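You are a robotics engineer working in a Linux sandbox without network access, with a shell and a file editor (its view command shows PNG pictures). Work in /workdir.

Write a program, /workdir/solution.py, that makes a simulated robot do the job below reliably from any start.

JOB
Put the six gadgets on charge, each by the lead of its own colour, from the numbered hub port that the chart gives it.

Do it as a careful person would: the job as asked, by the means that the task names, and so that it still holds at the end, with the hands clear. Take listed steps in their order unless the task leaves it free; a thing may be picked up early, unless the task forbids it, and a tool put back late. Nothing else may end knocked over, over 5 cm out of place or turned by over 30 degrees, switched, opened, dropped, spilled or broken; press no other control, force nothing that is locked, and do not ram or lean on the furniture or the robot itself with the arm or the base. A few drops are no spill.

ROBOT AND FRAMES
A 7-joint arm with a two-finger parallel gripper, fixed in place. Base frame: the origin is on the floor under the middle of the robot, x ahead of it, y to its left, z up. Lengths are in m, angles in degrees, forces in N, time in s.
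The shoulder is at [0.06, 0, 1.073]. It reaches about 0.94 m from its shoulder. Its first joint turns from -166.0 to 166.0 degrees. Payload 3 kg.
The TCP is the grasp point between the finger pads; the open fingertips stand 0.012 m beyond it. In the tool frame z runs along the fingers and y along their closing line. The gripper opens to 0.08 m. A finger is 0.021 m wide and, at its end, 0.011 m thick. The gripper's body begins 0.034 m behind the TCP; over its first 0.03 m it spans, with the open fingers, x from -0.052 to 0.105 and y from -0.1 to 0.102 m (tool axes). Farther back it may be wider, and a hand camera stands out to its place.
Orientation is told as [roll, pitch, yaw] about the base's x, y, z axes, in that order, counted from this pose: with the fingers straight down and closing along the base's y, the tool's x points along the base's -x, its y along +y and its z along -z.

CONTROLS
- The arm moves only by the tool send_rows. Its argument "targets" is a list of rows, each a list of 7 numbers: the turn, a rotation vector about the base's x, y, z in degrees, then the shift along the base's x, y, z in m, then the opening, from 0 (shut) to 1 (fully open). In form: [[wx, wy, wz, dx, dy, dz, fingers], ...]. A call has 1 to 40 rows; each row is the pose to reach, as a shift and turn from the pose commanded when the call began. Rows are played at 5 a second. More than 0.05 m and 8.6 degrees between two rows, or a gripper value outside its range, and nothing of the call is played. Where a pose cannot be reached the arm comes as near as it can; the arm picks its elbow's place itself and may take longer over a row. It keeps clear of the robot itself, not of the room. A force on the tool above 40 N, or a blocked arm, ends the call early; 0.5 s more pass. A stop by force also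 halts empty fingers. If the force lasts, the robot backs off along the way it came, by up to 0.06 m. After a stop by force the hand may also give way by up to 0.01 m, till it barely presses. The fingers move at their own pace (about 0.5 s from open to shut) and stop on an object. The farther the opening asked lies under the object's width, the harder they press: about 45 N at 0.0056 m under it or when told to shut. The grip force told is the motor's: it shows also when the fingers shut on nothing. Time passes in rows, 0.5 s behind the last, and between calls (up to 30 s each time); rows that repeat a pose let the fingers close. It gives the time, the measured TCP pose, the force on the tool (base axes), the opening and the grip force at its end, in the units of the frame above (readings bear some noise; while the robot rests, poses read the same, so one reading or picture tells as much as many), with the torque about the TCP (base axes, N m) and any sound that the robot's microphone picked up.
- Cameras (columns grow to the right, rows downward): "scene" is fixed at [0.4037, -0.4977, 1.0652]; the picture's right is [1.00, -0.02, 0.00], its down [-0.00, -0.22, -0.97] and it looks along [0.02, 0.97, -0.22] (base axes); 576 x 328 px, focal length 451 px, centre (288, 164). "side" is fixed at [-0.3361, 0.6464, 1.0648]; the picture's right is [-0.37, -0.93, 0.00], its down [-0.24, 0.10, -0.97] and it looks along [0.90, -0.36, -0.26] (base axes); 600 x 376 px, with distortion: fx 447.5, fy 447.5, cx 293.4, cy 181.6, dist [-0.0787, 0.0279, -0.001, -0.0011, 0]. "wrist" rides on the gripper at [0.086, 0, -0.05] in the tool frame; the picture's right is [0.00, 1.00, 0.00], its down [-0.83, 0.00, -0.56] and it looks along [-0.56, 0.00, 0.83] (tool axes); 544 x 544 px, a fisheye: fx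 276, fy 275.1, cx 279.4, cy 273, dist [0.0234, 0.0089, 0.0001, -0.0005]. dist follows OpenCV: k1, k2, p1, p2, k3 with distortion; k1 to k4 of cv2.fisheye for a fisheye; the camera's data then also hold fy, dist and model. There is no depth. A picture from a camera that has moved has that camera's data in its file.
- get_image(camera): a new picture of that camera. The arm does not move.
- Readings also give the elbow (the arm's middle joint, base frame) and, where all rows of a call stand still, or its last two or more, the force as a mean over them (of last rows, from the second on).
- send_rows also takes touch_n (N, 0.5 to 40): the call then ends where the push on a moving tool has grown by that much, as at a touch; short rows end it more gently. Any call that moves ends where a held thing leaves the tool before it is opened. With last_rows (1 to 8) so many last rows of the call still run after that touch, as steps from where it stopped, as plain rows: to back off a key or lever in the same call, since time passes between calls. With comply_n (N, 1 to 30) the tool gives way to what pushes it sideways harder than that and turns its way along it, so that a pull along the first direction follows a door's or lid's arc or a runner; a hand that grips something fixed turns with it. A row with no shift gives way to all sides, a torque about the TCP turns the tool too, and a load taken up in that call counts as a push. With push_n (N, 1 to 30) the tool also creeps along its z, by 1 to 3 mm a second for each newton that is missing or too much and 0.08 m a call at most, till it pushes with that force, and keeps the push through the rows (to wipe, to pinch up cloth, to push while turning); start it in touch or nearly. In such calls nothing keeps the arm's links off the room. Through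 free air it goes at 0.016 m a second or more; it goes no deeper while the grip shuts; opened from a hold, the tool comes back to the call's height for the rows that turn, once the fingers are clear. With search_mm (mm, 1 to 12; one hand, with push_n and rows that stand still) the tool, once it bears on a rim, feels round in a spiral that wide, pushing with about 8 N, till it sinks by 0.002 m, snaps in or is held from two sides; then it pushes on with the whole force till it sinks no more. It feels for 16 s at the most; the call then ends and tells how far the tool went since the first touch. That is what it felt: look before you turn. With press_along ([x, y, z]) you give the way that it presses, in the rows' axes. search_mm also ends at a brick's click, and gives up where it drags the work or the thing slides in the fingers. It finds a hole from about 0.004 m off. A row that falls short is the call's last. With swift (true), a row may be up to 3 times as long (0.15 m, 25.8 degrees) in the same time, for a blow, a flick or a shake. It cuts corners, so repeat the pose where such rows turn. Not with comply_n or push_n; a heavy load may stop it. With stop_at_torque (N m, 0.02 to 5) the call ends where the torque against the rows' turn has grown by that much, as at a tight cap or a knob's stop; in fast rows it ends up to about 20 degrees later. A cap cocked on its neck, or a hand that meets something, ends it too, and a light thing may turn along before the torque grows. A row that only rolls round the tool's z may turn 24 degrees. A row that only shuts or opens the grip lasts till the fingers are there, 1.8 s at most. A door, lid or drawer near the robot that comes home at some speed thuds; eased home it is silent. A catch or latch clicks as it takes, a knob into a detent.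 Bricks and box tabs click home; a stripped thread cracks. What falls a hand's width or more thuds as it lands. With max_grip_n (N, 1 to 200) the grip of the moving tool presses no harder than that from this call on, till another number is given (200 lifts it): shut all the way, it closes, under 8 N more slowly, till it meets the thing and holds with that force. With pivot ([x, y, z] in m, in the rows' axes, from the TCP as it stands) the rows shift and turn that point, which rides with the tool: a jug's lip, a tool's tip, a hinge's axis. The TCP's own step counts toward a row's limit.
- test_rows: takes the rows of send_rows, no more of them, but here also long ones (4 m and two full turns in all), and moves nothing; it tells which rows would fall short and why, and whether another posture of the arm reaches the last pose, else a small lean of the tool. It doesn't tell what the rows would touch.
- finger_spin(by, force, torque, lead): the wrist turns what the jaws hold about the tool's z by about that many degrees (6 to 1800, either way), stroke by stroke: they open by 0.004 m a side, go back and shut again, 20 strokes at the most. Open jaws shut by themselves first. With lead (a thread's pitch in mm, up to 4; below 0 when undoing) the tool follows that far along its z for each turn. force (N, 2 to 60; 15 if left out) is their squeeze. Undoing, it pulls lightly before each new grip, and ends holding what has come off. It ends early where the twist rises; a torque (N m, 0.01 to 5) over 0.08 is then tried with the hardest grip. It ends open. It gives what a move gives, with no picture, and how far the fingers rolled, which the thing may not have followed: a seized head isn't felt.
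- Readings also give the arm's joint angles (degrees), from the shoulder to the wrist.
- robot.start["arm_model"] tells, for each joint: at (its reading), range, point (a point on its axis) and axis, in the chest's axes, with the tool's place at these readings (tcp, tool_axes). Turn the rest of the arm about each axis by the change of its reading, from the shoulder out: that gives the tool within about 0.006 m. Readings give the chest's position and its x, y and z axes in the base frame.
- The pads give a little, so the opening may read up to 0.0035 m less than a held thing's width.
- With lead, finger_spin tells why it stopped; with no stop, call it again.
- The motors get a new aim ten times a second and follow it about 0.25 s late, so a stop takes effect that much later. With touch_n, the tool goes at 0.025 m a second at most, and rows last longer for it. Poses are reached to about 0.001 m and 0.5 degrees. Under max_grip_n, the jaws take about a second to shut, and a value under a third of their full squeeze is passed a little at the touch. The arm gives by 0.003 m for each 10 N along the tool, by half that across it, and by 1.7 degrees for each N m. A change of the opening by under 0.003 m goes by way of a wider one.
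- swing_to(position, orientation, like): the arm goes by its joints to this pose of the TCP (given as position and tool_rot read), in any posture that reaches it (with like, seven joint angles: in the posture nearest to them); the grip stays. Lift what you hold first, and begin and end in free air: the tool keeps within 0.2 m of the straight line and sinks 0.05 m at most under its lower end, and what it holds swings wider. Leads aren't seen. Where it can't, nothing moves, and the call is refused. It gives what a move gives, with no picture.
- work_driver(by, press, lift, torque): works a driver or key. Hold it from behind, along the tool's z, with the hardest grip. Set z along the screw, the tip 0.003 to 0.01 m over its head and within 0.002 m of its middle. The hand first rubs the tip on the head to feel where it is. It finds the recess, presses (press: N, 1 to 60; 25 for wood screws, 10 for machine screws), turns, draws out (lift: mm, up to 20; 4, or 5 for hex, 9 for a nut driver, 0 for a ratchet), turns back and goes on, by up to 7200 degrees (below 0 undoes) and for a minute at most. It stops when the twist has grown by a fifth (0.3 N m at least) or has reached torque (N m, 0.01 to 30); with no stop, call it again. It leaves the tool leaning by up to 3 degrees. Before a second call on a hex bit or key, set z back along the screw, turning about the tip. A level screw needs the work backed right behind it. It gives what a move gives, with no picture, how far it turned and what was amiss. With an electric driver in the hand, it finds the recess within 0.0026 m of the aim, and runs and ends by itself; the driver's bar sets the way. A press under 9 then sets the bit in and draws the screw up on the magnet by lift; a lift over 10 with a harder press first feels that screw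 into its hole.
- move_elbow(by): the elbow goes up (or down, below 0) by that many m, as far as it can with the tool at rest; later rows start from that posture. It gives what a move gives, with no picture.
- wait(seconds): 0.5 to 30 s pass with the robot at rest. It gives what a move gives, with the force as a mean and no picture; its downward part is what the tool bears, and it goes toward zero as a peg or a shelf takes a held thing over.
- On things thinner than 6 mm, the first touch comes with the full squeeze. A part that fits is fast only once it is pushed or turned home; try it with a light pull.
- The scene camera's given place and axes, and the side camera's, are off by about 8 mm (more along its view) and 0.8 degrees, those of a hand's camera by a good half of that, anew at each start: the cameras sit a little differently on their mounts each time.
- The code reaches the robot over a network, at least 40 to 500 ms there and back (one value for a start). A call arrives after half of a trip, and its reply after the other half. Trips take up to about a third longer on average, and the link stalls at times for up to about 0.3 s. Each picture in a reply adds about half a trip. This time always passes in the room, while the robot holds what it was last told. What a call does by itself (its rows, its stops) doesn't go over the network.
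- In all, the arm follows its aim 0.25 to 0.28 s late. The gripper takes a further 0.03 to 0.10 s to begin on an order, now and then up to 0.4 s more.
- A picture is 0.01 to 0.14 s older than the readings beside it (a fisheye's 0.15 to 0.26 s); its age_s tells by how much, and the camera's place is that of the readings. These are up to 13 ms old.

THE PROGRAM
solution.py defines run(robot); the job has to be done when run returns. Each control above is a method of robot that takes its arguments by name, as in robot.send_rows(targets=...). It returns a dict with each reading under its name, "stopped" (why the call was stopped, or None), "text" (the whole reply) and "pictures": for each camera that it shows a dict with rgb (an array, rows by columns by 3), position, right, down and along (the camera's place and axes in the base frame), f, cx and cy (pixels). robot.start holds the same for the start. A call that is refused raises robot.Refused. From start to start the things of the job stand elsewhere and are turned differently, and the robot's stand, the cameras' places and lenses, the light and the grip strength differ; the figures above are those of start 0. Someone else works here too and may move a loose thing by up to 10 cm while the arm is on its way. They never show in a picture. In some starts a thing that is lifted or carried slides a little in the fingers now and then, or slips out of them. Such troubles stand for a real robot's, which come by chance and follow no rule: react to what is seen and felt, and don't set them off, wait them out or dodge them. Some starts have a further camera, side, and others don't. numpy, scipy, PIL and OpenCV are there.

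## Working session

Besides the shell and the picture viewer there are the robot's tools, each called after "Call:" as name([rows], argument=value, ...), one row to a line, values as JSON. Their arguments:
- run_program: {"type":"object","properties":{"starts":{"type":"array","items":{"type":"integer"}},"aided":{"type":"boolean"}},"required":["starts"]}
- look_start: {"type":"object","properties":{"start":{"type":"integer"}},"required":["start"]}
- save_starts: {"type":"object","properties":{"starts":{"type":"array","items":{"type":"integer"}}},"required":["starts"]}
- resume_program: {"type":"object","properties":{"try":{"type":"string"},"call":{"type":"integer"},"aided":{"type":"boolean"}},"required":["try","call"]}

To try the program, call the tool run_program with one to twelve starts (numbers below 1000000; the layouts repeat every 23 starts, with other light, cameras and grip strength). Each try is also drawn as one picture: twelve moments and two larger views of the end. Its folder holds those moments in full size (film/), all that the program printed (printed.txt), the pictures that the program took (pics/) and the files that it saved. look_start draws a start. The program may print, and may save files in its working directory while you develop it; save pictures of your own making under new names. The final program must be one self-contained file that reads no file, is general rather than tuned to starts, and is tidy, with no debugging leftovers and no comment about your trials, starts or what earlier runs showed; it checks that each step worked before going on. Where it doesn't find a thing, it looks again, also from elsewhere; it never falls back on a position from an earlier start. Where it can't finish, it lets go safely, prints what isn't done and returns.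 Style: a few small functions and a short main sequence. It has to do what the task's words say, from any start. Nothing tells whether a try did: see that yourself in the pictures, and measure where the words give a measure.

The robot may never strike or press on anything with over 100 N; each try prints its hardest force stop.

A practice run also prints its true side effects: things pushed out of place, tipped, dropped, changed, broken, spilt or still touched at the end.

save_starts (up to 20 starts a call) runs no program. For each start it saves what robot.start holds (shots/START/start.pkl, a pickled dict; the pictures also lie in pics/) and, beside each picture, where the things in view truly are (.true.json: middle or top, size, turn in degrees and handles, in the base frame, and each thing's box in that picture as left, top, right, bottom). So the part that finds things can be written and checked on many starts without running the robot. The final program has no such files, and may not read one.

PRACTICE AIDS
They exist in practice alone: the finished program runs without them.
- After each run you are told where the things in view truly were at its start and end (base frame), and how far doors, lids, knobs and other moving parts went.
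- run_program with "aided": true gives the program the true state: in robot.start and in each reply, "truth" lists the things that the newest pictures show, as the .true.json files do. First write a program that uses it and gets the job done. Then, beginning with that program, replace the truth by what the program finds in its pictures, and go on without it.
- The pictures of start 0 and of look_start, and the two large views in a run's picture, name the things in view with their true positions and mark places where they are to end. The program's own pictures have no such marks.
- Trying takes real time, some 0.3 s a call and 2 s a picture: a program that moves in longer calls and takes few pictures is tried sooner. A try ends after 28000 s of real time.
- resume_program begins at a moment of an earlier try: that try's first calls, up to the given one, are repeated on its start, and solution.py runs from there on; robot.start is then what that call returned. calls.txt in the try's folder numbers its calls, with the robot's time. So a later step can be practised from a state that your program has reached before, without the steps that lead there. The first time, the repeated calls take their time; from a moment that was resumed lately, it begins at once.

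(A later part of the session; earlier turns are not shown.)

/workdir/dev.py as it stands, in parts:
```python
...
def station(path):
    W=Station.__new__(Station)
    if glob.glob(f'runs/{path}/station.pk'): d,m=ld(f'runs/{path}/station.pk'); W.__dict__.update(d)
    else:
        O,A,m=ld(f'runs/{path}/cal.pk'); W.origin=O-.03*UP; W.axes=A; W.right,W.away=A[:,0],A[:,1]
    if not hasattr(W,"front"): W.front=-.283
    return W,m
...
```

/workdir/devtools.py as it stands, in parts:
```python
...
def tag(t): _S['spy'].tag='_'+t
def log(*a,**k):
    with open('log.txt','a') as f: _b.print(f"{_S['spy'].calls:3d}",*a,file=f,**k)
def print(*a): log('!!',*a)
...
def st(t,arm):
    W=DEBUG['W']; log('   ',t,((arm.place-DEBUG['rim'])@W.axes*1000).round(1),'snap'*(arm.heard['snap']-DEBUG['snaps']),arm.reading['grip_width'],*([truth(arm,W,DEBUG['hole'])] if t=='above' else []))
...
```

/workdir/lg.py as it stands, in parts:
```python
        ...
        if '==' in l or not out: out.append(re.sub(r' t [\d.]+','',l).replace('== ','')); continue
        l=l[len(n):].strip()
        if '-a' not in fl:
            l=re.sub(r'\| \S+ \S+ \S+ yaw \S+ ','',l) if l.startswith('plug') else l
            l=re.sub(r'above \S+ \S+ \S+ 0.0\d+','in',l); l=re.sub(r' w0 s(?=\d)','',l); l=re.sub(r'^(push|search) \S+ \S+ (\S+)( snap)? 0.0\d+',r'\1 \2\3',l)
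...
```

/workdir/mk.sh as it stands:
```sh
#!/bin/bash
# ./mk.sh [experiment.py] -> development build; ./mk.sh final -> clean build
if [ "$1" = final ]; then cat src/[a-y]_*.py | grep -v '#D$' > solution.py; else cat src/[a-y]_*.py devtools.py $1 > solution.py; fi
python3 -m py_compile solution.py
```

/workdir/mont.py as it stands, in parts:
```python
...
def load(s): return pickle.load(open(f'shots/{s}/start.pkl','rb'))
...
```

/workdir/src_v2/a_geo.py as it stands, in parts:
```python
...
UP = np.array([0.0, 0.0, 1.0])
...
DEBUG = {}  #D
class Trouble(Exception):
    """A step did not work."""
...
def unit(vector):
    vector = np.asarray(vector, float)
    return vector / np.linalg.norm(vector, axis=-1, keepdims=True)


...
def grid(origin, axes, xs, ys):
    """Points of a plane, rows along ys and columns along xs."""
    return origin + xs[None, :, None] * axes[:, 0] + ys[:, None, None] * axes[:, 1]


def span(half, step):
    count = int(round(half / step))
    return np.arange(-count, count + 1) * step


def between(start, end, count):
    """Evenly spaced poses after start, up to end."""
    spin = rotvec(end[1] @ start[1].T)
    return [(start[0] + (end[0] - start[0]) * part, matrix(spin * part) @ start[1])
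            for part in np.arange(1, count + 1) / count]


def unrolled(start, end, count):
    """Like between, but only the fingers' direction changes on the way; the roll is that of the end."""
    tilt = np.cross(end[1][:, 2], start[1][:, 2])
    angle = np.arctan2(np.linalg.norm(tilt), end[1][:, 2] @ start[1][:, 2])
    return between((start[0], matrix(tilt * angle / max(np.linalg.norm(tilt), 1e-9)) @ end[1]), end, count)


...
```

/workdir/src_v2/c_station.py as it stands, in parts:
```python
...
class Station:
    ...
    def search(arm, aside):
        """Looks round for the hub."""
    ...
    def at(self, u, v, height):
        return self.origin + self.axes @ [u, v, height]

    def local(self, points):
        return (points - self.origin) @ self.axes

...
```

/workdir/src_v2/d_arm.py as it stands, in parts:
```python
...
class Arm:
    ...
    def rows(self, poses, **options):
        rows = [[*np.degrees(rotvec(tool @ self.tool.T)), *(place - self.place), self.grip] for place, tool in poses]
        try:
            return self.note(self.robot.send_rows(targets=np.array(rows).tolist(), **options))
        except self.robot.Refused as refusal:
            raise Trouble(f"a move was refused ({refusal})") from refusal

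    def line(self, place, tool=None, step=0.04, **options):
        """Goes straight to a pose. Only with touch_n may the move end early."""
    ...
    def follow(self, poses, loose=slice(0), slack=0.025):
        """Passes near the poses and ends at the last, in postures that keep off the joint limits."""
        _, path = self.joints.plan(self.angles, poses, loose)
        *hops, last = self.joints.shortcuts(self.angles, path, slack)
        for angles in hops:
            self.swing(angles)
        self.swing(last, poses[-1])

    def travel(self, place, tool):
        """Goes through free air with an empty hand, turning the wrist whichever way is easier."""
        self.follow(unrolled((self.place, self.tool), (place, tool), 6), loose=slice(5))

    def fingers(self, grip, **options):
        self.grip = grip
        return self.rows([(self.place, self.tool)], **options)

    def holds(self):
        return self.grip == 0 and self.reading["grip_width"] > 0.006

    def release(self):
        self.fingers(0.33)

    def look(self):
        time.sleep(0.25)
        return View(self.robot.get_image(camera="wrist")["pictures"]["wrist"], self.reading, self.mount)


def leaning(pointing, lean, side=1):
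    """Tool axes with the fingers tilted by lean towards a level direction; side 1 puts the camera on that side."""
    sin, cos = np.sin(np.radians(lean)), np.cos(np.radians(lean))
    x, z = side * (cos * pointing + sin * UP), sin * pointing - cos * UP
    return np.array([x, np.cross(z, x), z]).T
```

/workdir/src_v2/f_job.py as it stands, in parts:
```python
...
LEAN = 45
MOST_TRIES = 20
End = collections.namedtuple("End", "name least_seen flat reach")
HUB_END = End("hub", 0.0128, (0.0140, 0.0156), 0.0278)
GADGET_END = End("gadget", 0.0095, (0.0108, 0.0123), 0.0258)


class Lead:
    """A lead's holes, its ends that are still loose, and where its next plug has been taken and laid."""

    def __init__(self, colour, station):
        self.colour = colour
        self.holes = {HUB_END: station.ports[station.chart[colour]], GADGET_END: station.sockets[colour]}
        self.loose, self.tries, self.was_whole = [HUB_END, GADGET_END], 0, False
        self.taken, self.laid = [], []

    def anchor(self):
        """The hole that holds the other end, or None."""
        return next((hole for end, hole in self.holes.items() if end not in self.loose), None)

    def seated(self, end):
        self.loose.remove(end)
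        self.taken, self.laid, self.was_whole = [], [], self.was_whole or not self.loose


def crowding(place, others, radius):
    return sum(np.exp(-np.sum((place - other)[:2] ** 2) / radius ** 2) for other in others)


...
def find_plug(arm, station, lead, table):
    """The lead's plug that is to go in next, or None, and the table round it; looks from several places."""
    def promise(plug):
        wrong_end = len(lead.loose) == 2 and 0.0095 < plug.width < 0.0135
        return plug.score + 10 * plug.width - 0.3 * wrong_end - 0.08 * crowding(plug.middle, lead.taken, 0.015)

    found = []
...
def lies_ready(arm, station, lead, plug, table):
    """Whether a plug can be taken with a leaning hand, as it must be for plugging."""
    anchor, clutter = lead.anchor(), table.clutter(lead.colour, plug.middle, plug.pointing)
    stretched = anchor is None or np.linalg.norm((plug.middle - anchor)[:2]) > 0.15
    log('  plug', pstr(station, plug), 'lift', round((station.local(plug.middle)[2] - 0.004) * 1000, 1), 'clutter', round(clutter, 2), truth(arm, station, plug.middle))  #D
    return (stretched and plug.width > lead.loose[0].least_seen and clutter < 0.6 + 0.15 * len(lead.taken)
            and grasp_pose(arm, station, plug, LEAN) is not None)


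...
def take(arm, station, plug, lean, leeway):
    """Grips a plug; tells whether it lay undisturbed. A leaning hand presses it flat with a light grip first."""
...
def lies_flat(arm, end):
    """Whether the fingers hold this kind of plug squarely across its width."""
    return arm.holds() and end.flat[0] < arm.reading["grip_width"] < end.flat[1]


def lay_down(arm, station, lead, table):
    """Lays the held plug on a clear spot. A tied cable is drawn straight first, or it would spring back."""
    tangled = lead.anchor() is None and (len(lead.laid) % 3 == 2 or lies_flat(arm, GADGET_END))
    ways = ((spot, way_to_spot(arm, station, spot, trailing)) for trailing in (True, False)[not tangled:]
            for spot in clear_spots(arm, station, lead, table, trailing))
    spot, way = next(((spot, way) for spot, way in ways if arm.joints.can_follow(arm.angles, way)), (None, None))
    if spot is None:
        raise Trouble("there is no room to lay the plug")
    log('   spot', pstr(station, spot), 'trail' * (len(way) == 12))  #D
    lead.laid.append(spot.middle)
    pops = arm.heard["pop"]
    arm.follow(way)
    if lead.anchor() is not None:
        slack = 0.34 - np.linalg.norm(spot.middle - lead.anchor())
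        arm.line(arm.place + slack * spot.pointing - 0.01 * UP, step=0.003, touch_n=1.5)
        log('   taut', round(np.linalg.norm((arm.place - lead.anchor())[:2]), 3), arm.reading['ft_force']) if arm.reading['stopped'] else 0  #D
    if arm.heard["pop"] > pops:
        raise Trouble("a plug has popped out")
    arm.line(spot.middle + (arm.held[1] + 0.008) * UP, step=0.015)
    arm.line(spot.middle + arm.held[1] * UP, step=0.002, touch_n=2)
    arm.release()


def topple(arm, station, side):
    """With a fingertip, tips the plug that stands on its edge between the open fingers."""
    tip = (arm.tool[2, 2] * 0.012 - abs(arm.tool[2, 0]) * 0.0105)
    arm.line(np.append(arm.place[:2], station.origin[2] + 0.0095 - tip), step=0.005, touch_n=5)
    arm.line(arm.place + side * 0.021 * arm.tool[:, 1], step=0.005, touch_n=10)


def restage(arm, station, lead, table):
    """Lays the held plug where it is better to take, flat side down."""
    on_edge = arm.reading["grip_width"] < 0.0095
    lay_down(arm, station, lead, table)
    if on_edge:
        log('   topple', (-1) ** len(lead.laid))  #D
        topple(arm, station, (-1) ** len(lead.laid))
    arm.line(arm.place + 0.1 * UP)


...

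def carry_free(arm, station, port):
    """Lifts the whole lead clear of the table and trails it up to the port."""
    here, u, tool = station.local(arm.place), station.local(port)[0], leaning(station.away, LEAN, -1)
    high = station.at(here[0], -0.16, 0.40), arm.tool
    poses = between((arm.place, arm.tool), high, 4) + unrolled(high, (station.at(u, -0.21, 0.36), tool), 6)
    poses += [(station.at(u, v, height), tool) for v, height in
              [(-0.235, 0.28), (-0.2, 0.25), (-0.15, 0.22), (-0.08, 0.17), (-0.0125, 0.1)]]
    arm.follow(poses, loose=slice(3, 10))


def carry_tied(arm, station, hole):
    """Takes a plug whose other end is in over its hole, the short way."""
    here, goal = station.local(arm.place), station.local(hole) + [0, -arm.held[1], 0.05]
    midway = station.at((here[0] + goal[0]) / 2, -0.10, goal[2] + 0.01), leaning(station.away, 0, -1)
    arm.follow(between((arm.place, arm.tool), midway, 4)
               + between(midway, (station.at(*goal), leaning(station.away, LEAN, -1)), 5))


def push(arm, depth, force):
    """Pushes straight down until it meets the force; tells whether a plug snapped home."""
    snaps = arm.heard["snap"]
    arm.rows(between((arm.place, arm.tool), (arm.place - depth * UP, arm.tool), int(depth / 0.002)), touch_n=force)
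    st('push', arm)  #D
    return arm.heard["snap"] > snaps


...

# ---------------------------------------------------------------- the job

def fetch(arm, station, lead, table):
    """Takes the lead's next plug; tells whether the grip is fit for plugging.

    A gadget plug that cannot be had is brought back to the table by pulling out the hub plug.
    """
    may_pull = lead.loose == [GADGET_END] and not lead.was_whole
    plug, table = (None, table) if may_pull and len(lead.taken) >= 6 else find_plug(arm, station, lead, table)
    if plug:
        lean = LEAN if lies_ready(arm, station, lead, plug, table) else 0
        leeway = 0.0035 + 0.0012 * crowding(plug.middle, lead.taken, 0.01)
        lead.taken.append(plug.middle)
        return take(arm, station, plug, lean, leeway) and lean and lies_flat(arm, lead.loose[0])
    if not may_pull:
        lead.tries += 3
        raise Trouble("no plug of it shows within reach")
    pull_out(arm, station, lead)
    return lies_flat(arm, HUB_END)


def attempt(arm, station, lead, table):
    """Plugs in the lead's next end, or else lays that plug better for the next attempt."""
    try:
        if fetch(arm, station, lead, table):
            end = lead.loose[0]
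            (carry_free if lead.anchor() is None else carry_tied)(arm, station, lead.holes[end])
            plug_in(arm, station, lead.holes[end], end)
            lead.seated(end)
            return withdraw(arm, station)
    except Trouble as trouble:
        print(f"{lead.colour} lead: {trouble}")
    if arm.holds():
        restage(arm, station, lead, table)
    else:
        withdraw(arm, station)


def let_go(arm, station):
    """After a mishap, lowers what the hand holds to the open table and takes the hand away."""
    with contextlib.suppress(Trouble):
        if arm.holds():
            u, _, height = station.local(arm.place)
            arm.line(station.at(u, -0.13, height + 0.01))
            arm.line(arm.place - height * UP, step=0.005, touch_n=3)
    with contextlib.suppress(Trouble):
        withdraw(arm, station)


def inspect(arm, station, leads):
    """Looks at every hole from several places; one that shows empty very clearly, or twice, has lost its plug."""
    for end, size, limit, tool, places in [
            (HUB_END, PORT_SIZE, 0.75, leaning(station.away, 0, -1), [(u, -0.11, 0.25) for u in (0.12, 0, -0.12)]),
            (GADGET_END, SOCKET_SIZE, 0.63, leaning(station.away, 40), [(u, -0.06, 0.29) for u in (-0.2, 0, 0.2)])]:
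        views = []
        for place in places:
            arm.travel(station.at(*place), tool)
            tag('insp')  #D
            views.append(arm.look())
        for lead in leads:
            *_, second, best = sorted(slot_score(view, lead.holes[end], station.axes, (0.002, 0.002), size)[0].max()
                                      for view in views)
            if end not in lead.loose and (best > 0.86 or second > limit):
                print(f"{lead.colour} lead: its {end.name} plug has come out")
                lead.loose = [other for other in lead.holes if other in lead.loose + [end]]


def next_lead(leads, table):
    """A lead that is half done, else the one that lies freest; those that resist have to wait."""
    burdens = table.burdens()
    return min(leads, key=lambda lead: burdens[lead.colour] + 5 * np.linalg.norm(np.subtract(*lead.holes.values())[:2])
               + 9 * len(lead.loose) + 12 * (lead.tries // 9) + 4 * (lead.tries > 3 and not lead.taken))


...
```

View /workdir/v/a.png

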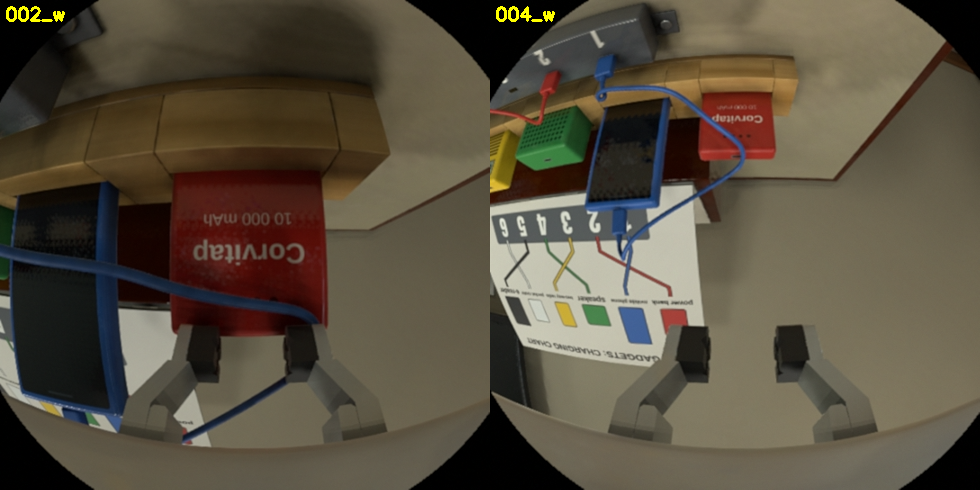

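```bash
cd /workdir; python3 - <<'EOF'
p='src/f_job.py'; s=open(p).read()
def rep(a,b):
    global s
    assert s.count(a)==1,(s.count(a),a); s=s.replace(a,b)
def cut(a,b,new):
    global s
    i=s.index(a); j=s.index(b,i); s=s[:i]+new+s[j:]
cut('class Lead:','def crowding(','''class Lead:
    """A lead's holes, its loose ends in the order they are to go in, and where its next plug was taken and laid."""

    def __init__(self, colour, station):
        self.colour, self.tries = colour, 0
        self.holes = {HUB_END: station.ports[station.chart[colour]], GADGET_END: station.sockets[colour]}
        self.expect([HUB_END, GADGET_END])

    def expect(self, loose):
        self.loose, self.taken, self.laid, self.misses = loose, [], [], 0

    def seated(self):
        """The ends that are plugged in."""
        return [end for end in self.holes if end not in self.loose]

    def anchor(self):
        """The hole that holds the other end, or None."""
        return next((self.holes[end] for end in self.seated()), None)


''')
rep('''        wrong_end = len(lead.loose) == 2 and 0.0095 < plug.width < 0.0135
        return plug.score + 10 * plug.width - 0.3 * wrong_end - 0.08 * crowding(plug.middle, lead.taken, 0.015)
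''','''        wrong_end = len(lead.loose) == 2 and lead.loose[1].seen[0] < plug.width < lead.loose[1].seen[1]
        return plug.score + 10 * plug.width - 0.3 * wrong_end - 0.08 * crowding(plug.middle, lead.taken, 0.015)
''')
rep('''"name least_seen flat reach")
HUB_END = End("hub", 0.0128, (0.0140, 0.0156), 0.0278)
GADGET_END = End("gadget", 0.0095, (0.0108, 0.0123), 0.0258)''','''"name seen flat reach")
HUB_END = End("hub", (0.0131, 0.02), (0.0140, 0.0156), 0.0278)
GADGET_END = End("gadget", (0.0095, 0.0135), (0.0108, 0.0123), 0.0258)''')
rep("lead.loose[0].least_seen","lead.loose[0].seen[0]")
rep("lies_flat(arm, GADGET_END))\n    ways","lies_flat(arm, lead.loose[1]))\n    ways")
cut('def topple(','def restage(','''def topple(arm, station, side, height):
    """With a fingertip at this height, tips the plug that stands on its edge between the open fingers."""
    tip = arm.tool[2, 2] * 0.012 - abs(arm.tool[2, 0]) * 0.0105
    arm.line(np.append(arm.place[:2], station.origin[2] + height - tip), step=0.005, touch_n=5)
    arm.line(arm.place + side * 0.021 * arm.tool[:, 1], step=0.005, touch_n=10)


''')
rep("topple(arm, station, (-1) ** len(lead.laid))\n    arm.line","topple(arm, station, (-1) ** len(lead.laid), lead.loose[0].flat[1] - 0.0028)\n    arm.line")
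cut('def carry_free(','def carry_tied(','''def carry_free(arm, station, hole):
    """Lifts the whole lead clear of the table and trails it up to the hole."""
    here, (u, back, top), tool = station.local(arm.place), station.local(hole), leaning(station.away, LEAN, -1)
    high = station.at(here[0], -0.16, 0.40), arm.tool
    poses = between((arm.place, arm.tool), high, 4) + unrolled(high, (station.at(u, -0.21, 0.36), tool), 6)
    poses += [(station.at(u, v, max(height, top + 0.07)), tool) for v, height in
              [(-0.235, 0.28), (-0.2, 0.25), (-0.15, 0.22), (-0.08, 0.17), (back - 0.0125, 0)]]
    arm.follow(poses, loose=slice(3, 10))


''')
cut('def push(','# ---------------------------------------------------------------- the job','''def tap(arm, place, depth):
    """Goes up and over to a place, then down until the plug bears lightly; returns the height reached."""
    tool = arm.tool
    arm.rows([(np.append(arm.place[:2], place[2]), tool), (place, tool), (place, tool)])
    arm.rows(between((place, tool), (place - depth * UP, tool), int(depth / 0.0012)), touch_n=8)
    st('tap', arm)  #D
    return arm.place[2]


def push(arm):
    """Pushes the plug down with the force that seats it."""
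    arm.rows(between((arm.place, arm.tool), (arm.place - 0.022 * UP, arm.tool), 14), touch_n=15)
    st('push', arm)  #D


def grip_higher(arm):
    """Takes a plug that stands in its hole a little higher up."""
    log('   regrip')  #D
    arm.rows([(arm.place + 0.002 * UP, arm.tool)])
    arm.fingers((arm.reading["grip_width"] + 0.003) / 0.08)
    arm.rows([(arm.place + 0.004 * UP, arm.tool)])
    arm.fingers(0)


def plug_in(arm, station, hole, end):
    """Taps round with the held plug until it sinks below the hole's rim, and pushes it until it snaps home."""
    aim, snaps, missed = hole - arm.held[1] * station.away + end.reach * UP, arm.heard["snap"], []
    offsets = grid(0, station.axes, span(0.003, 0.0005), span(0.006, 0.0005)).reshape(-1, 3)
    arm.line(aim + 0.005 * station.right + 0.01 * UP, leaning(station.away, LEAN, -1), step=0.015)
    DEBUG.update(rim=aim, W=station, snaps=arm.heard['snap'], hole=hole); tag('above'); arm.look(); st('above', arm)  #D
    rim = tap(arm, arm.place, 0.024)
    while len(missed) < 24 and lies_flat(arm, end):
        spot = min(aim + station.bias[end] + offsets, key=lambda spot: 4 * crowding(spot, missed, 0.0013)
                   + np.hypot(*((spot - aim - station.bias[end]) @ station.axes)[:2] / [0.0015, 0.0025]))
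        level = tap(arm, np.append(spot[:2], rim + 0.003), 0.016)
        missed.append((spot + arm.place) / 2)
        if level < rim - 0.0018:
            push(arm)
            if arm.heard["snap"] == snaps and arm.place[2] - hole[2] < 0.0163:
                grip_higher(arm)
                push(arm)
            if arm.heard["snap"] > snaps:
                station.bias[end] += 0.3 * np.clip((arm.place - aim - station.bias[end]) * [1, 1, 0], -0.002, 0.002)
                return
            rim = tap(arm, aim + 0.005 * station.right + 0.01 * UP, 0.024)
    arm.rows(between((arm.place, arm.tool), (arm.place + 0.018 * UP, arm.tool), 3))
    raise Trouble("the plug does not snap home")


def pull_out(arm, station, lead):
    """Grips the one plug of the lead that is in, and pulls it out."""
    tool, (end,) = leaning(station.away, LEAN, -1), lead.seated()
    arm.held = tool.T @ -UP, 0.013
    place = lead.holes[end] - arm.held[1] * station.away + station.bias[end] + (end.reach - 0.009) * UP
    arm.travel(place - 0.13 * station.away + 0.16 * UP, tool)
    arm.release()
    arm.line(place - 0.04 * tool[:, 2] + 0.01 * UP, tool, step=0.02)
    arm.line(place, step=0.004, touch_n=8)
    arm.fingers(0)
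    log('   pull out', ((arm.place - place) @ station.axes * 1000).round(1), arm.reading['grip_width'])  #D
    if not arm.holds():
        raise Trouble(f"the {end.name} plug cannot be gripped in its hole")
    lead.expect([end] + lead.loose)
    arm.line(arm.place + 0.05 * UP, step=0.01)


def withdraw(arm, station):
    """Opens the fingers and takes the hand back over the open table; if a lead catches it, by another way."""
    arm.release()
    back = -arm.tool[:, 2]
    for way in unit([back + 0.2 * UP, -station.away, UP, back + station.right, back - station.right]):
        if not arm.rows(between((arm.place, arm.tool), (arm.place + 0.14 * way, arm.tool), 36), touch_n=2)["stopped"]:
            break
        log('   snag', (station.local(arm.place) * 1000).round(), arm.reading['ft_force']); tag('snag'); arm.look()  #D
        arm.rows([(arm.place - 0.01 * way + 0.005 * back, arm.tool)])
    u, v, height = station.local(arm.place)
    arm.follow(between((arm.place, arm.tool), (station.at(u, min(v, -0.12), max(0.2, height)), arm.tool), 3))


''')
cut('def fetch(','def let_go(','''def fetch(arm, station, lead, table):
    """Takes the lead's next plug; tells whether the grip is fit for plugging.

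    If a plug resists, the other end goes first. If that is in already, it is pulled out to lay the lead afresh.
    """
    if len(lead.taken) >= (7 if lead.seated() else 5) or lead.misses >= 2:
        if lead.seated():
            pull_out(arm, station, lead)
            return lies_flat(arm, lead.loose[0])
        lead.expect(lead.loose[::-1])
    plug, table = find_plug(arm, station, lead, table)
    if plug is None:
        lead.misses += 1
        raise Trouble("no plug of it shows within reach")
    lean = LEAN if lies_ready(arm, station, lead, plug, table) else 0
    leeway = 0.0035 + 0.0012 * crowding(plug.middle, lead.taken, 0.01)
    lead.taken.append(plug.middle)
    return take(arm, station, plug, lean, leeway) and lean and lies_flat(arm, lead.loose[0])


def attempt(arm, station, lead, table):
    """Plugs in the lead's next end, or else lays that plug better for the next attempt."""
    try:
        if fetch(arm, station, lead, table):
            end = lead.loose[0]
            (carry_tied if lead.seated() else carry_free)(arm, station, lead.holes[end])
            plug_in(arm, station, lead.holes[end], end)
            lead.expect(lead.loose[1:])
            return withdraw(arm, station)
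    except Trouble as trouble:
        print(f"{lead.colour} lead: {trouble}")
    if arm.holds():
        restage(arm, station, lead, table)
    else:
        withdraw(arm, station)


''')
rep("lead.loose = [other for other in lead.holes if other in lead.loose + [end]]","lead.expect([other for other in lead.holes if other in lead.loose + [end]])")
rep("12 * (lead.tries // 9) + 4 * (lead.tries > 3 and not lead.taken))","12 * (lead.tries // 9) + 4 * lead.misses)")
rep("MOST_TRIES = 20","MOST_TRIES = 30")
open(p,'w').write(s)
p='devtools.py'; s=open(p).read()
open(p,'w').write(s)
EOF
cat > exp.py <<'EOF'
_init=Lead.__init__
def _li(self,colour,station):
    _init(self,colour,station)
    if START%2: self.expect(self.loose[::-1])
Lead.__init__=_li
EOF
./mk.sh exp.py
cat > t11.py <<'EOF'
import re,glob,pickle,sys,collections
tot=collections.Counter()
for f in sorted(glob.glob(sys.argv[1]+'/log.txt')):
    r=f[:-8]; 
    try: g=pickle.load(open(sorted(glob.glob(r+'/*_above.pkl'))[0],'rb'))['last']['finger_force']
    except Exception: continue
    seqs=[];cur=None
    for l in open(f):
        if '==' in l: cur=[l.split()[0]+l.split()[3][0]]; seqs.append(cur)
        m=re.search(r'\d+ +(tap|push) \[\s*(\S+)\s+(\S+)\s+(\S+?)\s*\] (snap)?',l)
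        if m and cur: cur.append(f"{m[1][0]}{float(m[4]):.0f}{'*' if m[5] else ''}")
    seqs=[s for s in seqs if len(s)>1]
    n=[len(s)-3 if '*' in s[-1] else 99 for s in seqs]
    for x in n: tot[x]+=1
    print(r[5:],g,n,[' '.join(s) for s,x in zip(seqs,n) if x>7 or sum(t[0]=='p' for t in s)>1])
print(sorted(tot.items()))
EOF
python3 - <<'EOF'
p='/workdir/lg.py'; s=open(p).read()
s=s.replace("""        l=l[len(n):].strip()
""","""        l=l[len(n):].strip()
        if '-a' not in fl and l.startswith('tap'): out[-1]+=' '+str(round(float(l.split()[3]))); continue
""")
open(p,'w').write(s)
EOF
```

```text
(no output)
```

Call:
run_program(starts=[111,108,107,104,27,34], aided=true)

```text
start 111: the program ran to its end; ended at 5897 s after 3528 calls; force stops 1, the hardest at 40 N; side effects: loan bank tipped; picture: runs/030_start111/film.png
truly, at the start (base frame, m): charging lead middle [0.524, 0.253, 0.742]; hub plug middle [0.566, 0.353, 0.744], turned -36.0 degrees; gadget plug middle [0.607, 0.322, 0.744], turned -36.0 degrees; charging lead middle [0.359, 0.569, 0.742]; hub plug middle [0.367, 0.671, 0.744], turned -9.0 degrees; gadget plug middle [0.418, 0.662, 0.744], turned -9.0 degrees; charging lead middle [0.719, 0.171, 0.742]; hub plug middle [0.78, 0.262, 0.744], turned -48.0 degrees; gadget plug middle [0.814, 0.222, 0.744], turned -48.0 degrees; charging lead middle [0.318, 0.451, 0.742]; hub plug middle [0.393, 0.529, 0.744], turned -58.0 degrees; gadget plug middle [0.42, 0.485, 0.744], turned -58.0 degrees; charging lead middle [0.477, 0.321, 0.742]; hub plug middle [0.49, 0.429, 0.744], turned -21.0 degrees; gadget plug middle [0.538, 0.41, 0.744], turned -21.0 degrees; charging lead middle [0.57, 0.15, 0.742]
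truly, at the end (base frame, m): charging lead middle [0.451, 0.483, 0.767]; hub plug middle [0.565, 0.53, 0.778], turned 135.0 degrees; gadget plug middle [0.282, 0.477, 0.747], turned 6.0 degrees; charging lead middle [0.405, 0.787, 0.752]; hub plug middle [0.407, 0.697, 0.744], turned 27.0 degrees; gadget plug middle [0.44, 0.695, 0.75], turned 36.0 degrees; charging lead middle [0.643, 0.485, 0.82]; hub plug middle [0.652, 0.444, 0.781], turned 135.0 degrees; gadget plug middle [0.674, 0.459, 0.764], turned -77.0 degrees; charging lead middle [0.493, 0.478, 0.765]; hub plug middle [0.608, 0.488, 0.778], turned 134.0 degrees; gadget plug middle [0.329, 0.445, 0.746], turned 67.0 degrees; charging lead middle [0.766, 0.381, 0.82]; hub plug middle [0.736, 0.361, 0.778], turned -45.0 degrees; gadget plug middle [0.838, 0.401, 0.758], turned 163.0 degrees; charging lead middle [0.941, 0.325, 0.762]

start 108: the program ran to its end; ended at 3818 s after 2055 calls; force stops 1, the hardest at 114 N; side effects: none; picture: runs/030_start108/film.png
truly, at the start (base frame, m): charging lead middle [0.495, 0.228, 0.742]; hub plug middle [0.534, 0.329, 0.744], turned -35.0 degrees; gadget plug middle [0.577, 0.298, 0.744], turned -35.0 degrees; charging lead middle [0.226, 0.559, 0.742]; hub plug middle [0.324, 0.607, 0.744], turned -78.0 degrees; gadget plug middle [0.334, 0.556, 0.744], turned -78.0 degrees; charging lead middle [0.688, 0.163, 0.742]; hub plug middle [0.752, 0.251, 0.744], turned -50.0 degrees; gadget plug middle [0.784, 0.21, 0.744], turned -51.0 degrees; charging lead middle [0.34, 0.322, 0.743]; hub plug middle [0.38, 0.428, 0.744], turned -33.0 degrees; gadget plug middle [0.412, 0.391, 0.744], turned -24.0 degrees; charging lead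 middle [0.416, 0.317, 0.744]; hub plug middle [0.478, 0.404, 0.744], turned -50.0 degrees; gadget plug middle [0.514, 0.365, 0.744], turned -52.0 degrees; charging lead middle [0.61, 0.173, 0.742]
truly, at the end (base frame, m): charging lead middle [0.491, 0.59, 0.859]; hub plug middle [0.53, 0.495, 0.778], turned 134.0 degrees; gadget plug middle [0.454, 0.663, 0.856], turned 134.0 degrees; charging lead middle [0.503, 0.621, 0.872]; hub plug middle [0.488, 0.538, 0.778], turned 134.0 degrees; gadget plug middle [0.528, 0.588, 0.901], turned 137.0 degrees; charging lead middle [0.583, 0.442, 0.817]; hub plug middle [0.615, 0.41, 0.778], turned 134.0 degrees; gadget plug middle [0.603, 0.514, 0.836], turned -48.0 degrees; charging lead middle [0.628, 0.416, 0.839]; hub plug middle [0.573, 0.452, 0.778], turned 136.0 degrees; gadget plug middle [0.677, 0.44, 0.857], turned 137.0 degrees; charging lead middle [0.731, 0.259, 0.793]; hub plug middle [0.768, 0.202, 0.749], turned -143.0 degrees; gadget plug middle [0.68, 0.367, 0.776], turned -42.0 degrees; charging lead middle [0.73, 0.292, 0.85]

start 107: the program ran to its end; ended at 7897 s after 4133 calls; force stops 0; side effects: loan bank tipped; loan phone tipped; loan router tipped; loan e reader tipped; loan phone on the floor; picture: runs/030_start107/film.png
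truly, at the start (base frame, m): charging lead middle [0.447, 0.232, 0.742]; hub plug middle [0.496, 0.329, 0.744], turned -41.0 degrees; gadget plug middle [0.535, 0.295, 0.744], turned -41.0 degrees; charging lead middle [0.214, 0.378, 0.741]; hub plug middle [0.256, 0.475, 0.744], turned -38.0 degrees; gadget plug middle [0.285, 0.457, 0.744], turned -30.0 degrees; charging lead middle [0.668, 0.155, 0.742]; hub plug middle [0.744, 0.232, 0.744], turned -59.0 degrees; gadget plug middle [0.771, 0.187, 0.744], turned -59.0 degrees; charging lead middle [0.301, 0.395, 0.742]; hub plug middle [0.384, 0.464, 0.744], turned -63.0 degrees; gadget plug middle [0.406, 0.417, 0.744], turned -64.0 degrees; charging lead middle [0.388, 0.355, 0.742]; hub plug middle [0.453, 0.444, 0.744], turned -55.0 degrees; gadget plug middle [0.482, 0.401, 0.744], turned -55.0 degrees; charging lead middle [0.555, 0.197, 0.742]
truly, at the end (base frame, m): charging lead middle [0.404, 0.514, 0.769]; hub plug middle [0.53, 0.495, 0.778], turned 135.0 degrees; gadget plug middle [0.243, 0.492, 0.748], turned 146.0 degrees; charging lead middle [0.454, 0.401, 0.754]; hub plug middle [0.367, 0.454, 0.748], turned 172.0 degrees; gadget plug middle [0.473, 0.282, 0.747], turned 84.0 degrees; charging lead middle [0.582, 0.443, 0.817]; hub plug middle [0.615, 0.41, 0.778], turned -46.0 degrees; gadget plug middle [0.603, 0.514, 0.836], turned -47.0 degrees; charging lead middle [0.611, 0.428, 0.83]; hub plug middle [0.573, 0.453, 0.778], turned -46.0 degrees; gadget plug middle [0.678, 0.44, 0.857], turned 138.0 degrees; charging lead middle [0.455, 0.335, 0.751]; hub plug middle [0.57, 0.236, 0.751], turned 12.0 degrees; gadget plug middle [0.367, 0.428, 0.766], turned 44.0 degrees; charging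 lead middle [0.677, 0.318, 0.775]

start 104: the program ran to its end; ended at 1300 s after 724 calls; force stops 0; side effects: none; picture: runs/030_start104/film.png
truly, at the start (base frame, m): charging lead middle [0.487, 0.211, 0.742]; hub plug middle [0.551, 0.299, 0.744], turned -50.0 degrees; gadget plug middle [0.584, 0.259, 0.744], turned -50.0 degrees; charging lead middle [0.321, 0.358, 0.742]; hub plug middle [0.321, 0.467, 0.744], turned -14.0 degrees; gadget plug middle [0.372, 0.453, 0.744], turned -14.0 degrees; charging lead middle [0.678, 0.01, 0.742]; hub plug middle [0.681, 0.118, 0.744], turned -16.0 degrees; gadget plug middle [0.73, 0.104, 0.744], turned -15.0 degrees; charging lead middle [0.406, 0.346, 0.742]; hub plug middle [0.45, 0.452, 0.744], turned -32.0 degrees; gadget plug middle [0.487, 0.406, 0.744], turned -33.0 degrees; charging lead middle [0.442, 0.27, 0.742]; hub plug middle [0.496, 0.359, 0.744], turned -43.0 degrees; gadget plug middle [0.533, 0.332, 0.744], turned -49.0 degrees; charging lead middle [0.639, 0.137, 0.742]
truly, at the end (base frame, m): charging lead middle [0.541, 0.525, 0.888]; hub plug middle [0.566, 0.459, 0.778], turned 135.0 degrees; gadget plug middle [0.489, 0.628, 0.856], turned -46.0 degrees; charging lead middle [0.494, 0.56, 0.88]; hub plug middle [0.522, 0.503, 0.779], turned 135.0 degrees; gadget plug middle [0.564, 0.553, 0.901], turned -47.0 degrees; charging lead middle [0.692, 0.429, 0.858]; hub plug middle [0.65, 0.375, 0.778], turned 135.0 degrees; gadget plug middle [0.638, 0.478, 0.836], turned -45.0 degrees; charging lead middle [0.685, 0.361, 0.839]; hub plug middle [0.608, 0.417, 0.778], turned 134.0 degrees; gadget plug middle [0.712, 0.404, 0.856], turned -45.0 degrees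; charging lead middle [0.796, 0.338, 0.864]; hub plug middle [0.735, 0.29, 0.778], turned 135.0 degrees; gadget plug middle [0.787, 0.33, 0.851], turned -45.0 degrees; charging lead middle [0.764, 0.276, 0.887]

start 27: the program ran to its end; ended at 3960 s after 2356 calls; force stops 1, the hardest at 48 N; side effects: loan phone tipped; picture: runs/030_start27/film.png
truly, at the start (base frame, m): charging lead middle [0.512, 0.264, 0.742]; hub plug middle [0.545, 0.367, 0.744], turned -32.0 degrees; gadget plug middle [0.589, 0.339, 0.744], turned -32.0 degrees; charging lead middle [0.301, 0.388, 0.742]; hub plug middle [0.393, 0.445, 0.744], turned -72.0 degrees; gadget plug middle [0.408, 0.396, 0.744], turned -72.0 degrees; charging lead middle [0.663, 0.097, 0.743]; hub plug middle [0.732, 0.182, 0.744], turned -51.0 degrees; gadget plug middle [0.76, 0.139, 0.744], turned -54.0 degrees; charging lead middle [0.373, 0.404, 0.746]; hub plug middle [0.417, 0.502, 0.744], turned -41.0 degrees; gadget plug middle [0.456, 0.467, 0.744], turned -41.0 degrees; charging lead middle [0.409, 0.351, 0.742]; hub plug middle [0.484, 0.43, 0.744], turned -58.0 degrees; gadget plug middle [0.511, 0.385, 0.744], turned -58.0 degrees; charging lead middle [0.636, 0.131, 0.743]
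truly, at the end (base frame, m): charging lead middle [0.518, 0.573, 0.863]; hub plug middle [0.531, 0.494, 0.778], turned 134.0 degrees; gadget plug middle [0.454, 0.663, 0.856], turned 134.0 degrees; charging lead middle [0.371, 0.485, 0.776]; hub plug middle [0.487, 0.537, 0.778], turned -45.0 degrees; gadget plug middle [0.21, 0.466, 0.747], turned 109.0 degrees; charging lead middle [0.631, 0.425, 0.829]; hub plug middle [0.615, 0.41, 0.778], turned -44.0 degrees; gadget plug middle [0.603, 0.514, 0.836], turned -46.0 degrees; charging lead middle [0.639, 0.414, 0.824]; hub plug middle [0.573, 0.452, 0.777], turned 135.0 degrees; gadget plug middle [0.677, 0.44, 0.857], turned 137.0 degrees; charging lead middle [0.698, 0.39, 0.83]; hub plug middle [0.7, 0.326, 0.778], turned -45.0 degrees; gadget plug middle [0.751, 0.366, 0.851], turned 136.0 degrees; charging lead middle [0.763, 0.305, 0.839]

start 34: the program ran to its end; ended at 1596 s after 851 calls; force stops 0; side effects: none; picture: runs/030_start34/film.png
truly, at the start (base frame, m): charging lead middle [0.57, 0.268, 0.742]; hub plug middle [0.627, 0.36, 0.744], turned -46.0 degrees; gadget plug middle [0.663, 0.323, 0.744], turned -46.0 degrees; charging lead middle [0.369, 0.531, 0.742]; hub plug middle [0.404, 0.631, 0.744], turned -40.0 degrees; gadget plug middle [0.45, 0.605, 0.744], turned -34.0 degrees; charging lead middle [0.748, 0.032, 0.742]; hub plug middle [0.739, 0.14, 0.744], turned -9.0 degrees; gadget plug middle [0.79, 0.131, 0.744], turned -9.0 degrees; charging lead middle [0.372, 0.481, 0.744]; hub plug middle [0.465, 0.533, 0.744], turned -72.0 degrees; gadget plug middle [0.475, 0.5, 0.744], turned -69.0 degrees; charging lead middle [0.443, 0.327, 0.742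]; hub plug middle [0.521, 0.402, 0.744], turned -60.0 degrees; gadget plug middle [0.546, 0.356, 0.744], turned -60.0 degrees; charging lead middle [0.635, 0.129, 0.742]
truly, at the end (base frame, m): charging lead middle [0.556, 0.588, 0.844]; hub plug middle [0.601, 0.494, 0.778], turned 135.0 degrees; gadget plug middle [0.525, 0.662, 0.856], turned -46.0 degrees; charging lead middle [0.57, 0.617, 0.872]; hub plug middle [0.559, 0.537, 0.778], turned 136.0 degrees; gadget plug middle [0.599, 0.588, 0.901], turned 136.0 degrees; charging lead middle [0.73, 0.456, 0.874]; hub plug middle [0.686, 0.41, 0.778], turned 135.0 degrees; gadget plug middle [0.674, 0.515, 0.836], turned -46.0 degrees; charging lead middle [0.658, 0.47, 0.839]; hub plug middle [0.643, 0.452, 0.778], turned 135.0 degrees; gadget plug middle [0.748, 0.44, 0.856], turned 135.0 degrees; charging lead middle [0.785, 0.325, 0.82]; hub plug middle [0.77, 0.325, 0.778], turned 136.0 degrees; gadget plug middle [0.822, 0.366, 0.851], turned 136.0 degrees; charging lead middle [0.791, 0.301, 0.881]
```

```bash
cd /workdir; python3 t11.py 'runs/030_*' | cut -c1-900; grep -B12 -A3 "passed its limit" runs/030_start108/log.txt | cut -c1-250
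```

```text
030_start104 29.7 [1, 1, 1, 1, 3, 1, 23, 1, 1, 99, 1, 2, 1] ['298h t2 t1 t1 t2 t1 t1 t1 t1 t1 t1 t1 t1 t1 t1 t1 t1 t1 t1 t1 t1 t1 t1 t1 t-3 p-8*', '489g t1 t-0 t1 t-1 t0 t1 t0 t0 t-1 t0 t0 t-0 t-0 t0 t-0 t-0 t-0 t-0 t-1 t-1 t-1 t-1 t-7 p-7 t-2 t-1 t-2']
030_start107 19.9 [22, 99, 1, 13, 1, 99, 3, 1, 2, 99, 99, 1, 99, 99, 1, 99, 99, 5, 99, 99, 1, 99, 24] ['25g t0 t-1 t-0 t-0 t-0 t-0 t-0 t-0 t-1 t-1 t-0 t-1 t-1 t-1 t-1 t-1 t-1 t-1 t-1 t-1 t-1 t-1 t-2 p-5*', '186g t-1 t-2 t-1 t-1 t-1 t-1 t-1 t-1 t-1 t-1 t-1 t-1 t-1 t-1 t-1 t-1 t-1 t-1 t-1 t-1 t-1 t-2 t-2 t-2 t-2', '482g t1 t0 t-0 t-1 t0 t-0 t-0 t-0 t-0 t-0 t-0 t-0 t-1 t-1 p-3*', '610g t-1 t-2 t-2 t-1 t-1 t-2 t-2 t-2 t-2 t-2 t-2 t-2 t-2 t-2 t-2 t-2 t-2 t-2 t-3 t-3 t-2 t-3 t-3 t-3 t-3 p-3 t-3', '1503g t-14 t-28 p-48 p-65', '2280h t2 t2 t1 t-1 p-1 t-1 t-1 t-1 t-1 t-1 t-1 t-1 t-1 t-1 t-1 t-1 t-1 t-1 t-5 p-8 t-1 t-1 t-1 t-1 t-1 t-1 t-1 t-1 t-1', '2545g t-0 t-2 t-1 t-1 t-2 t-1 t-1 t-2 t-1 t-2 t-2 t-2 t-2 t-2 t-2 t-2 t-2 t-2 t-2 t-3 p-2 t-2 t-3 t-3 t-3 t-3 t-2', '2625g t-2 t-3 t-2 t-3 t-3 t-3 t-3 t-3 t-3 t-3 t-3 t-3 t-3 t-3 t-4 t-4 t-4 t-4 t-4 t-3 t-3 t-4 t-4 t-4 t-4', '2729g t-14 t-26 p-49 p-65'
030_start108 21.1 [1, 99, 1, 1, 99, 1, 1, 1, 1, 99, 1, 99, 1, 1, 99, 99, 2, 23, 1] ['61g t-0 t-2 t-1 t-1 t-0 t-1 t-0 t-1 t-1 t-1 t-1 t-1 t-1 t-1 t-2 t-2 t-2 t-2 t-2 t-2 t-2 t-2 p-3 t-2 t-8 p-9 t-2 t-3 t-3', '208g t-2 t-3 t-2 t-3 t-3 t-2 t-3 t-3 t-3 t-3 t-3 t-3 t-3 t-3 t-3 t-3 t-3 t-3 t-3 t-3 t-4 t-9 p-10 p-10 t-13', '636h t-0 t-2 t-1 t-1 t-1 t-1 t-1 t-1 t-1 t-1 t-1 t-1 t-1 t-1 t-1 t-1 t-1 t-1 t-1 t-1 t-1 t-1 t-1 t-1 t-1', '807g t1 t0 t1 t0 t0 t0 t0 t-0 t-0 t-0 t-0 t-0 t-1 t-0 t-1 t-1 t-1 t-1 t-1 t-1 t-1 p-1 t-1 t-2 t-2 t-1 t-1', '993g t-1 t-2 t-1 t-1 t-1 t-1 t-1 t-1 t-1 t-1 t-1 t-1 t-1 t-1 t-1 t-2 t-2 t-2 t-2 t-2 t-2 t-2 t-2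 t-2 t-2', '1070g t-0 t-2 t-2 t-2 t-1 t-2 t-1 t1 t0 t0 t-0 t-0 t-0 t-0 t-0 t-0 t-0 t-1 t-1 t-1 t-1 t-0 t-1 t-1 t-2', '1177h t1 t0 t-3 p-6 t0 t0 t0 t0 t0 t0 t0 t0 t-0 t0 t-0 t0 t-0 t-0 t-0 t-0 t-0 t-0 t-0 t-4 p-9*']
030_start111 18.8 [99, 99, 99, 99, 1, 99, 99, 1, 2, 2, 99, 1, 1, 99, 1, 99, 2, 1] ['58g t-1 t-2 t-1 t-1 t-1 t-1 t-2 t-1 t-1 t-2 t-2 t-9 p-11 p-12 t-15', '125g t-1 t-2 t-1 t-1 t-2 t-2 t-2 t-2 t-2 t-2 t-2 t-2 t-2 t-2 t-2 t-2 t-2 t-2 t-2 t-2 t-2 t-3 t-2 t-3 t-3', '245g t-1 t-2 t-1 t-2 t-1 t-1 t-1 t-1 t-1 t-2 t-2 t-1 t-2 t-2 t-2 t-2 t-2 t-2 t-2 t-2 t-2 t-3 t-3 t-3 p-3 t-3 t-3', '424g t-2 t-2 t-2 t-3 t-2 t-3 t-2 t-3 t-3 t-4 p-6 t10 t12 t-2 p-2 t-2 t-2 t-2 t-2 t-2 t-2 t-2 t-3 t-3 t-3 t-3 t-3 t-3 t-3', '661g t-2 t-2 t-2 t-2 t-3 t-2 t-2 t-2 t-2 t-3 t-3 t-2 t-3 t-3 t-3 t-3 t-3 t-3 t-4 t-4 t-4 p-4 t-4 t-4 t-4 t-4 t-5', '783g t-1 t-2 t-2 t-2 t-2 t-2 t-2 t-2 t-2 t-2 t-2 t-2 t-2 t-2 t-2 t-9 p-12 p-12 t-14', '1538g t-2 t-4 t-3 t-3 t-3 t-3 t-3 t-3 t-3 t-3 t-3 t-3 t-3 t-3 t-3 t-3 t-4 t-4 t-4 t-4 p-4 t-4 t-4 t-4 t-4 t-4 t-11 p-11 p-12 t-12', '2280g t-4 t-5 t-5 t-4 t-4 t-6 t-4 t-4 t-4 t-4 t-5 t-5 t-5 t-5 
030_start27 28.3 [99, 2, 23, 99, 1, 1, 99, 1, 1, 3, 99, 2, 99, 5, 1, 1, 1, 99, 1, 99, 1] ['25g t-1 t-1 t-2 t-3 t-2 t-2 t-2 t-2 t-2 t-2 t-2 t-2 t-2 t-2 t-2 t-2 t-2 t-2 t-2 t-2 t-2 t-2 t-2 t-2 t-2', '325g t-1 t-2 t-1 t-1 t-2 t-1 t-1 t-1 t-1 t-1 t-1 t-1 t-2 t-1 t-1 t-1 t-1 t-2 t-2 t-2 t-2 t-2 t-2 t-3 p-8*', '430h t1 t-1 t1 t1 t1 t1 t1 t1 t1 t1 t1 t1 t1 t1 t0 t1 t0 t0 t1 t0 t0 t0 t-0 t0 t0', '731g t-1 t-2 t-2 t-2 t-2 t-2 t-2 t-2 t-2 t-2 t-2 t-2 t-2 t-2 t-2 t-2 t-2 t-2 t-2 t-2 t-2 t-2 t-2 t-2 t-2', '980g t2 t0 t1 t1 t1 t1 t1 t1 t1 t1 t1 t1 t1 t1 t0 t1 t0 t1 t1 t0 t0 t-6 p-6 t0 t1 t0 t-6 p-6 t0', '1413g t-13 t-26 p-48 p-64', '1809g t-13 t-26 p-49 p-65', '2103g t-14 t-26 p-48 p-65']
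030_start34 24.0 [16, 7, 1, 24, 1, 99, 1, 1, 28, 1, 1, 19, 1] ['26h t-2 t-2 t-2 t-2 t-2 t-2 t-2 t-2 t-2 t-2 t-2 t-2 t-2 t-2 t-2 t-2 t-7 p-12*', '237g t2 t1 t2 t2 t2 t2 t2 t1 t1 t1 t1 t1 t1 t1 t1 t1 t1 t0 t0 t0 t0 p0 t0 t-0 t-2 p-7*', '349g t-3 t-4 t-3 t-4 t-3 t-3 t-3 t-3 t-4 t-4 t-3 t-4 t-4 t-4 t-4 t-4 t-4 t-4 t-4 t-4 t-4 t-4 t-4 t-4 t-5 p-5 t-5', '574g t-0 t-1 t-0 t-0 t-1 t-0 t-0 t-0 t-1 t-1 t-1 t-1 t-1 t-1 t-2 p-8 t-2 t-1 t-8 p-8 t-1 t-2 t-2 t-8 p-8 t-2 t-2 t-2 t-5 p-8*', '718h t-1 t-2 t-1 t-2 t-1 t-1 t-1 t-1 t-1 t-1 t-1 t-1 t-1 t-1 t-1 t-2 t-2 t-2 t-2 t-6 p-11*']
[(1, 48), (2, 8), (3, 3), (5, 2), (7, 1), (13, 1), (16, 1), (19, 1), (22, 1), (23, 3), (24, 2), (28, 1), (99, 35)]
772     down 22 3.9
775     down -22 6.0
778     down 40 3.8
781     down -40 5.7
782 !! red lead: the fingers find no room beside the plug
787 == red gadget 3 t 1538.6
787   see ['(-18,-149) d-179 w7 s0.72']
791     pair [['(-19,-149) d179 w7 s0.84'], ['(-17,-150) d179 w8 s0.79']]
791   plug (-18,-151) d179 w7 s0.80 lift 4.2 clutter 1.0 | [ 1. -3. -1.] yaw -52 tilt 85
795     down 0 3.4
796    took lean 0 skew 0 above 7.9 w 0.0089
797    spot (40,-249) d-152 w0 s0.00 
801     STOP send_rows stopped in row 4: the force on the tool passed its limit at 114 N (the readings are from after the stop); the commanded pose is no [0.4432, 0.2301, 0.7597] [0.0, 0.8, -0.5]
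802    topple -1
807 == red gadget 4 t 1573.4
807   see ['(39,-267) d-179 w11 s0.77']
```

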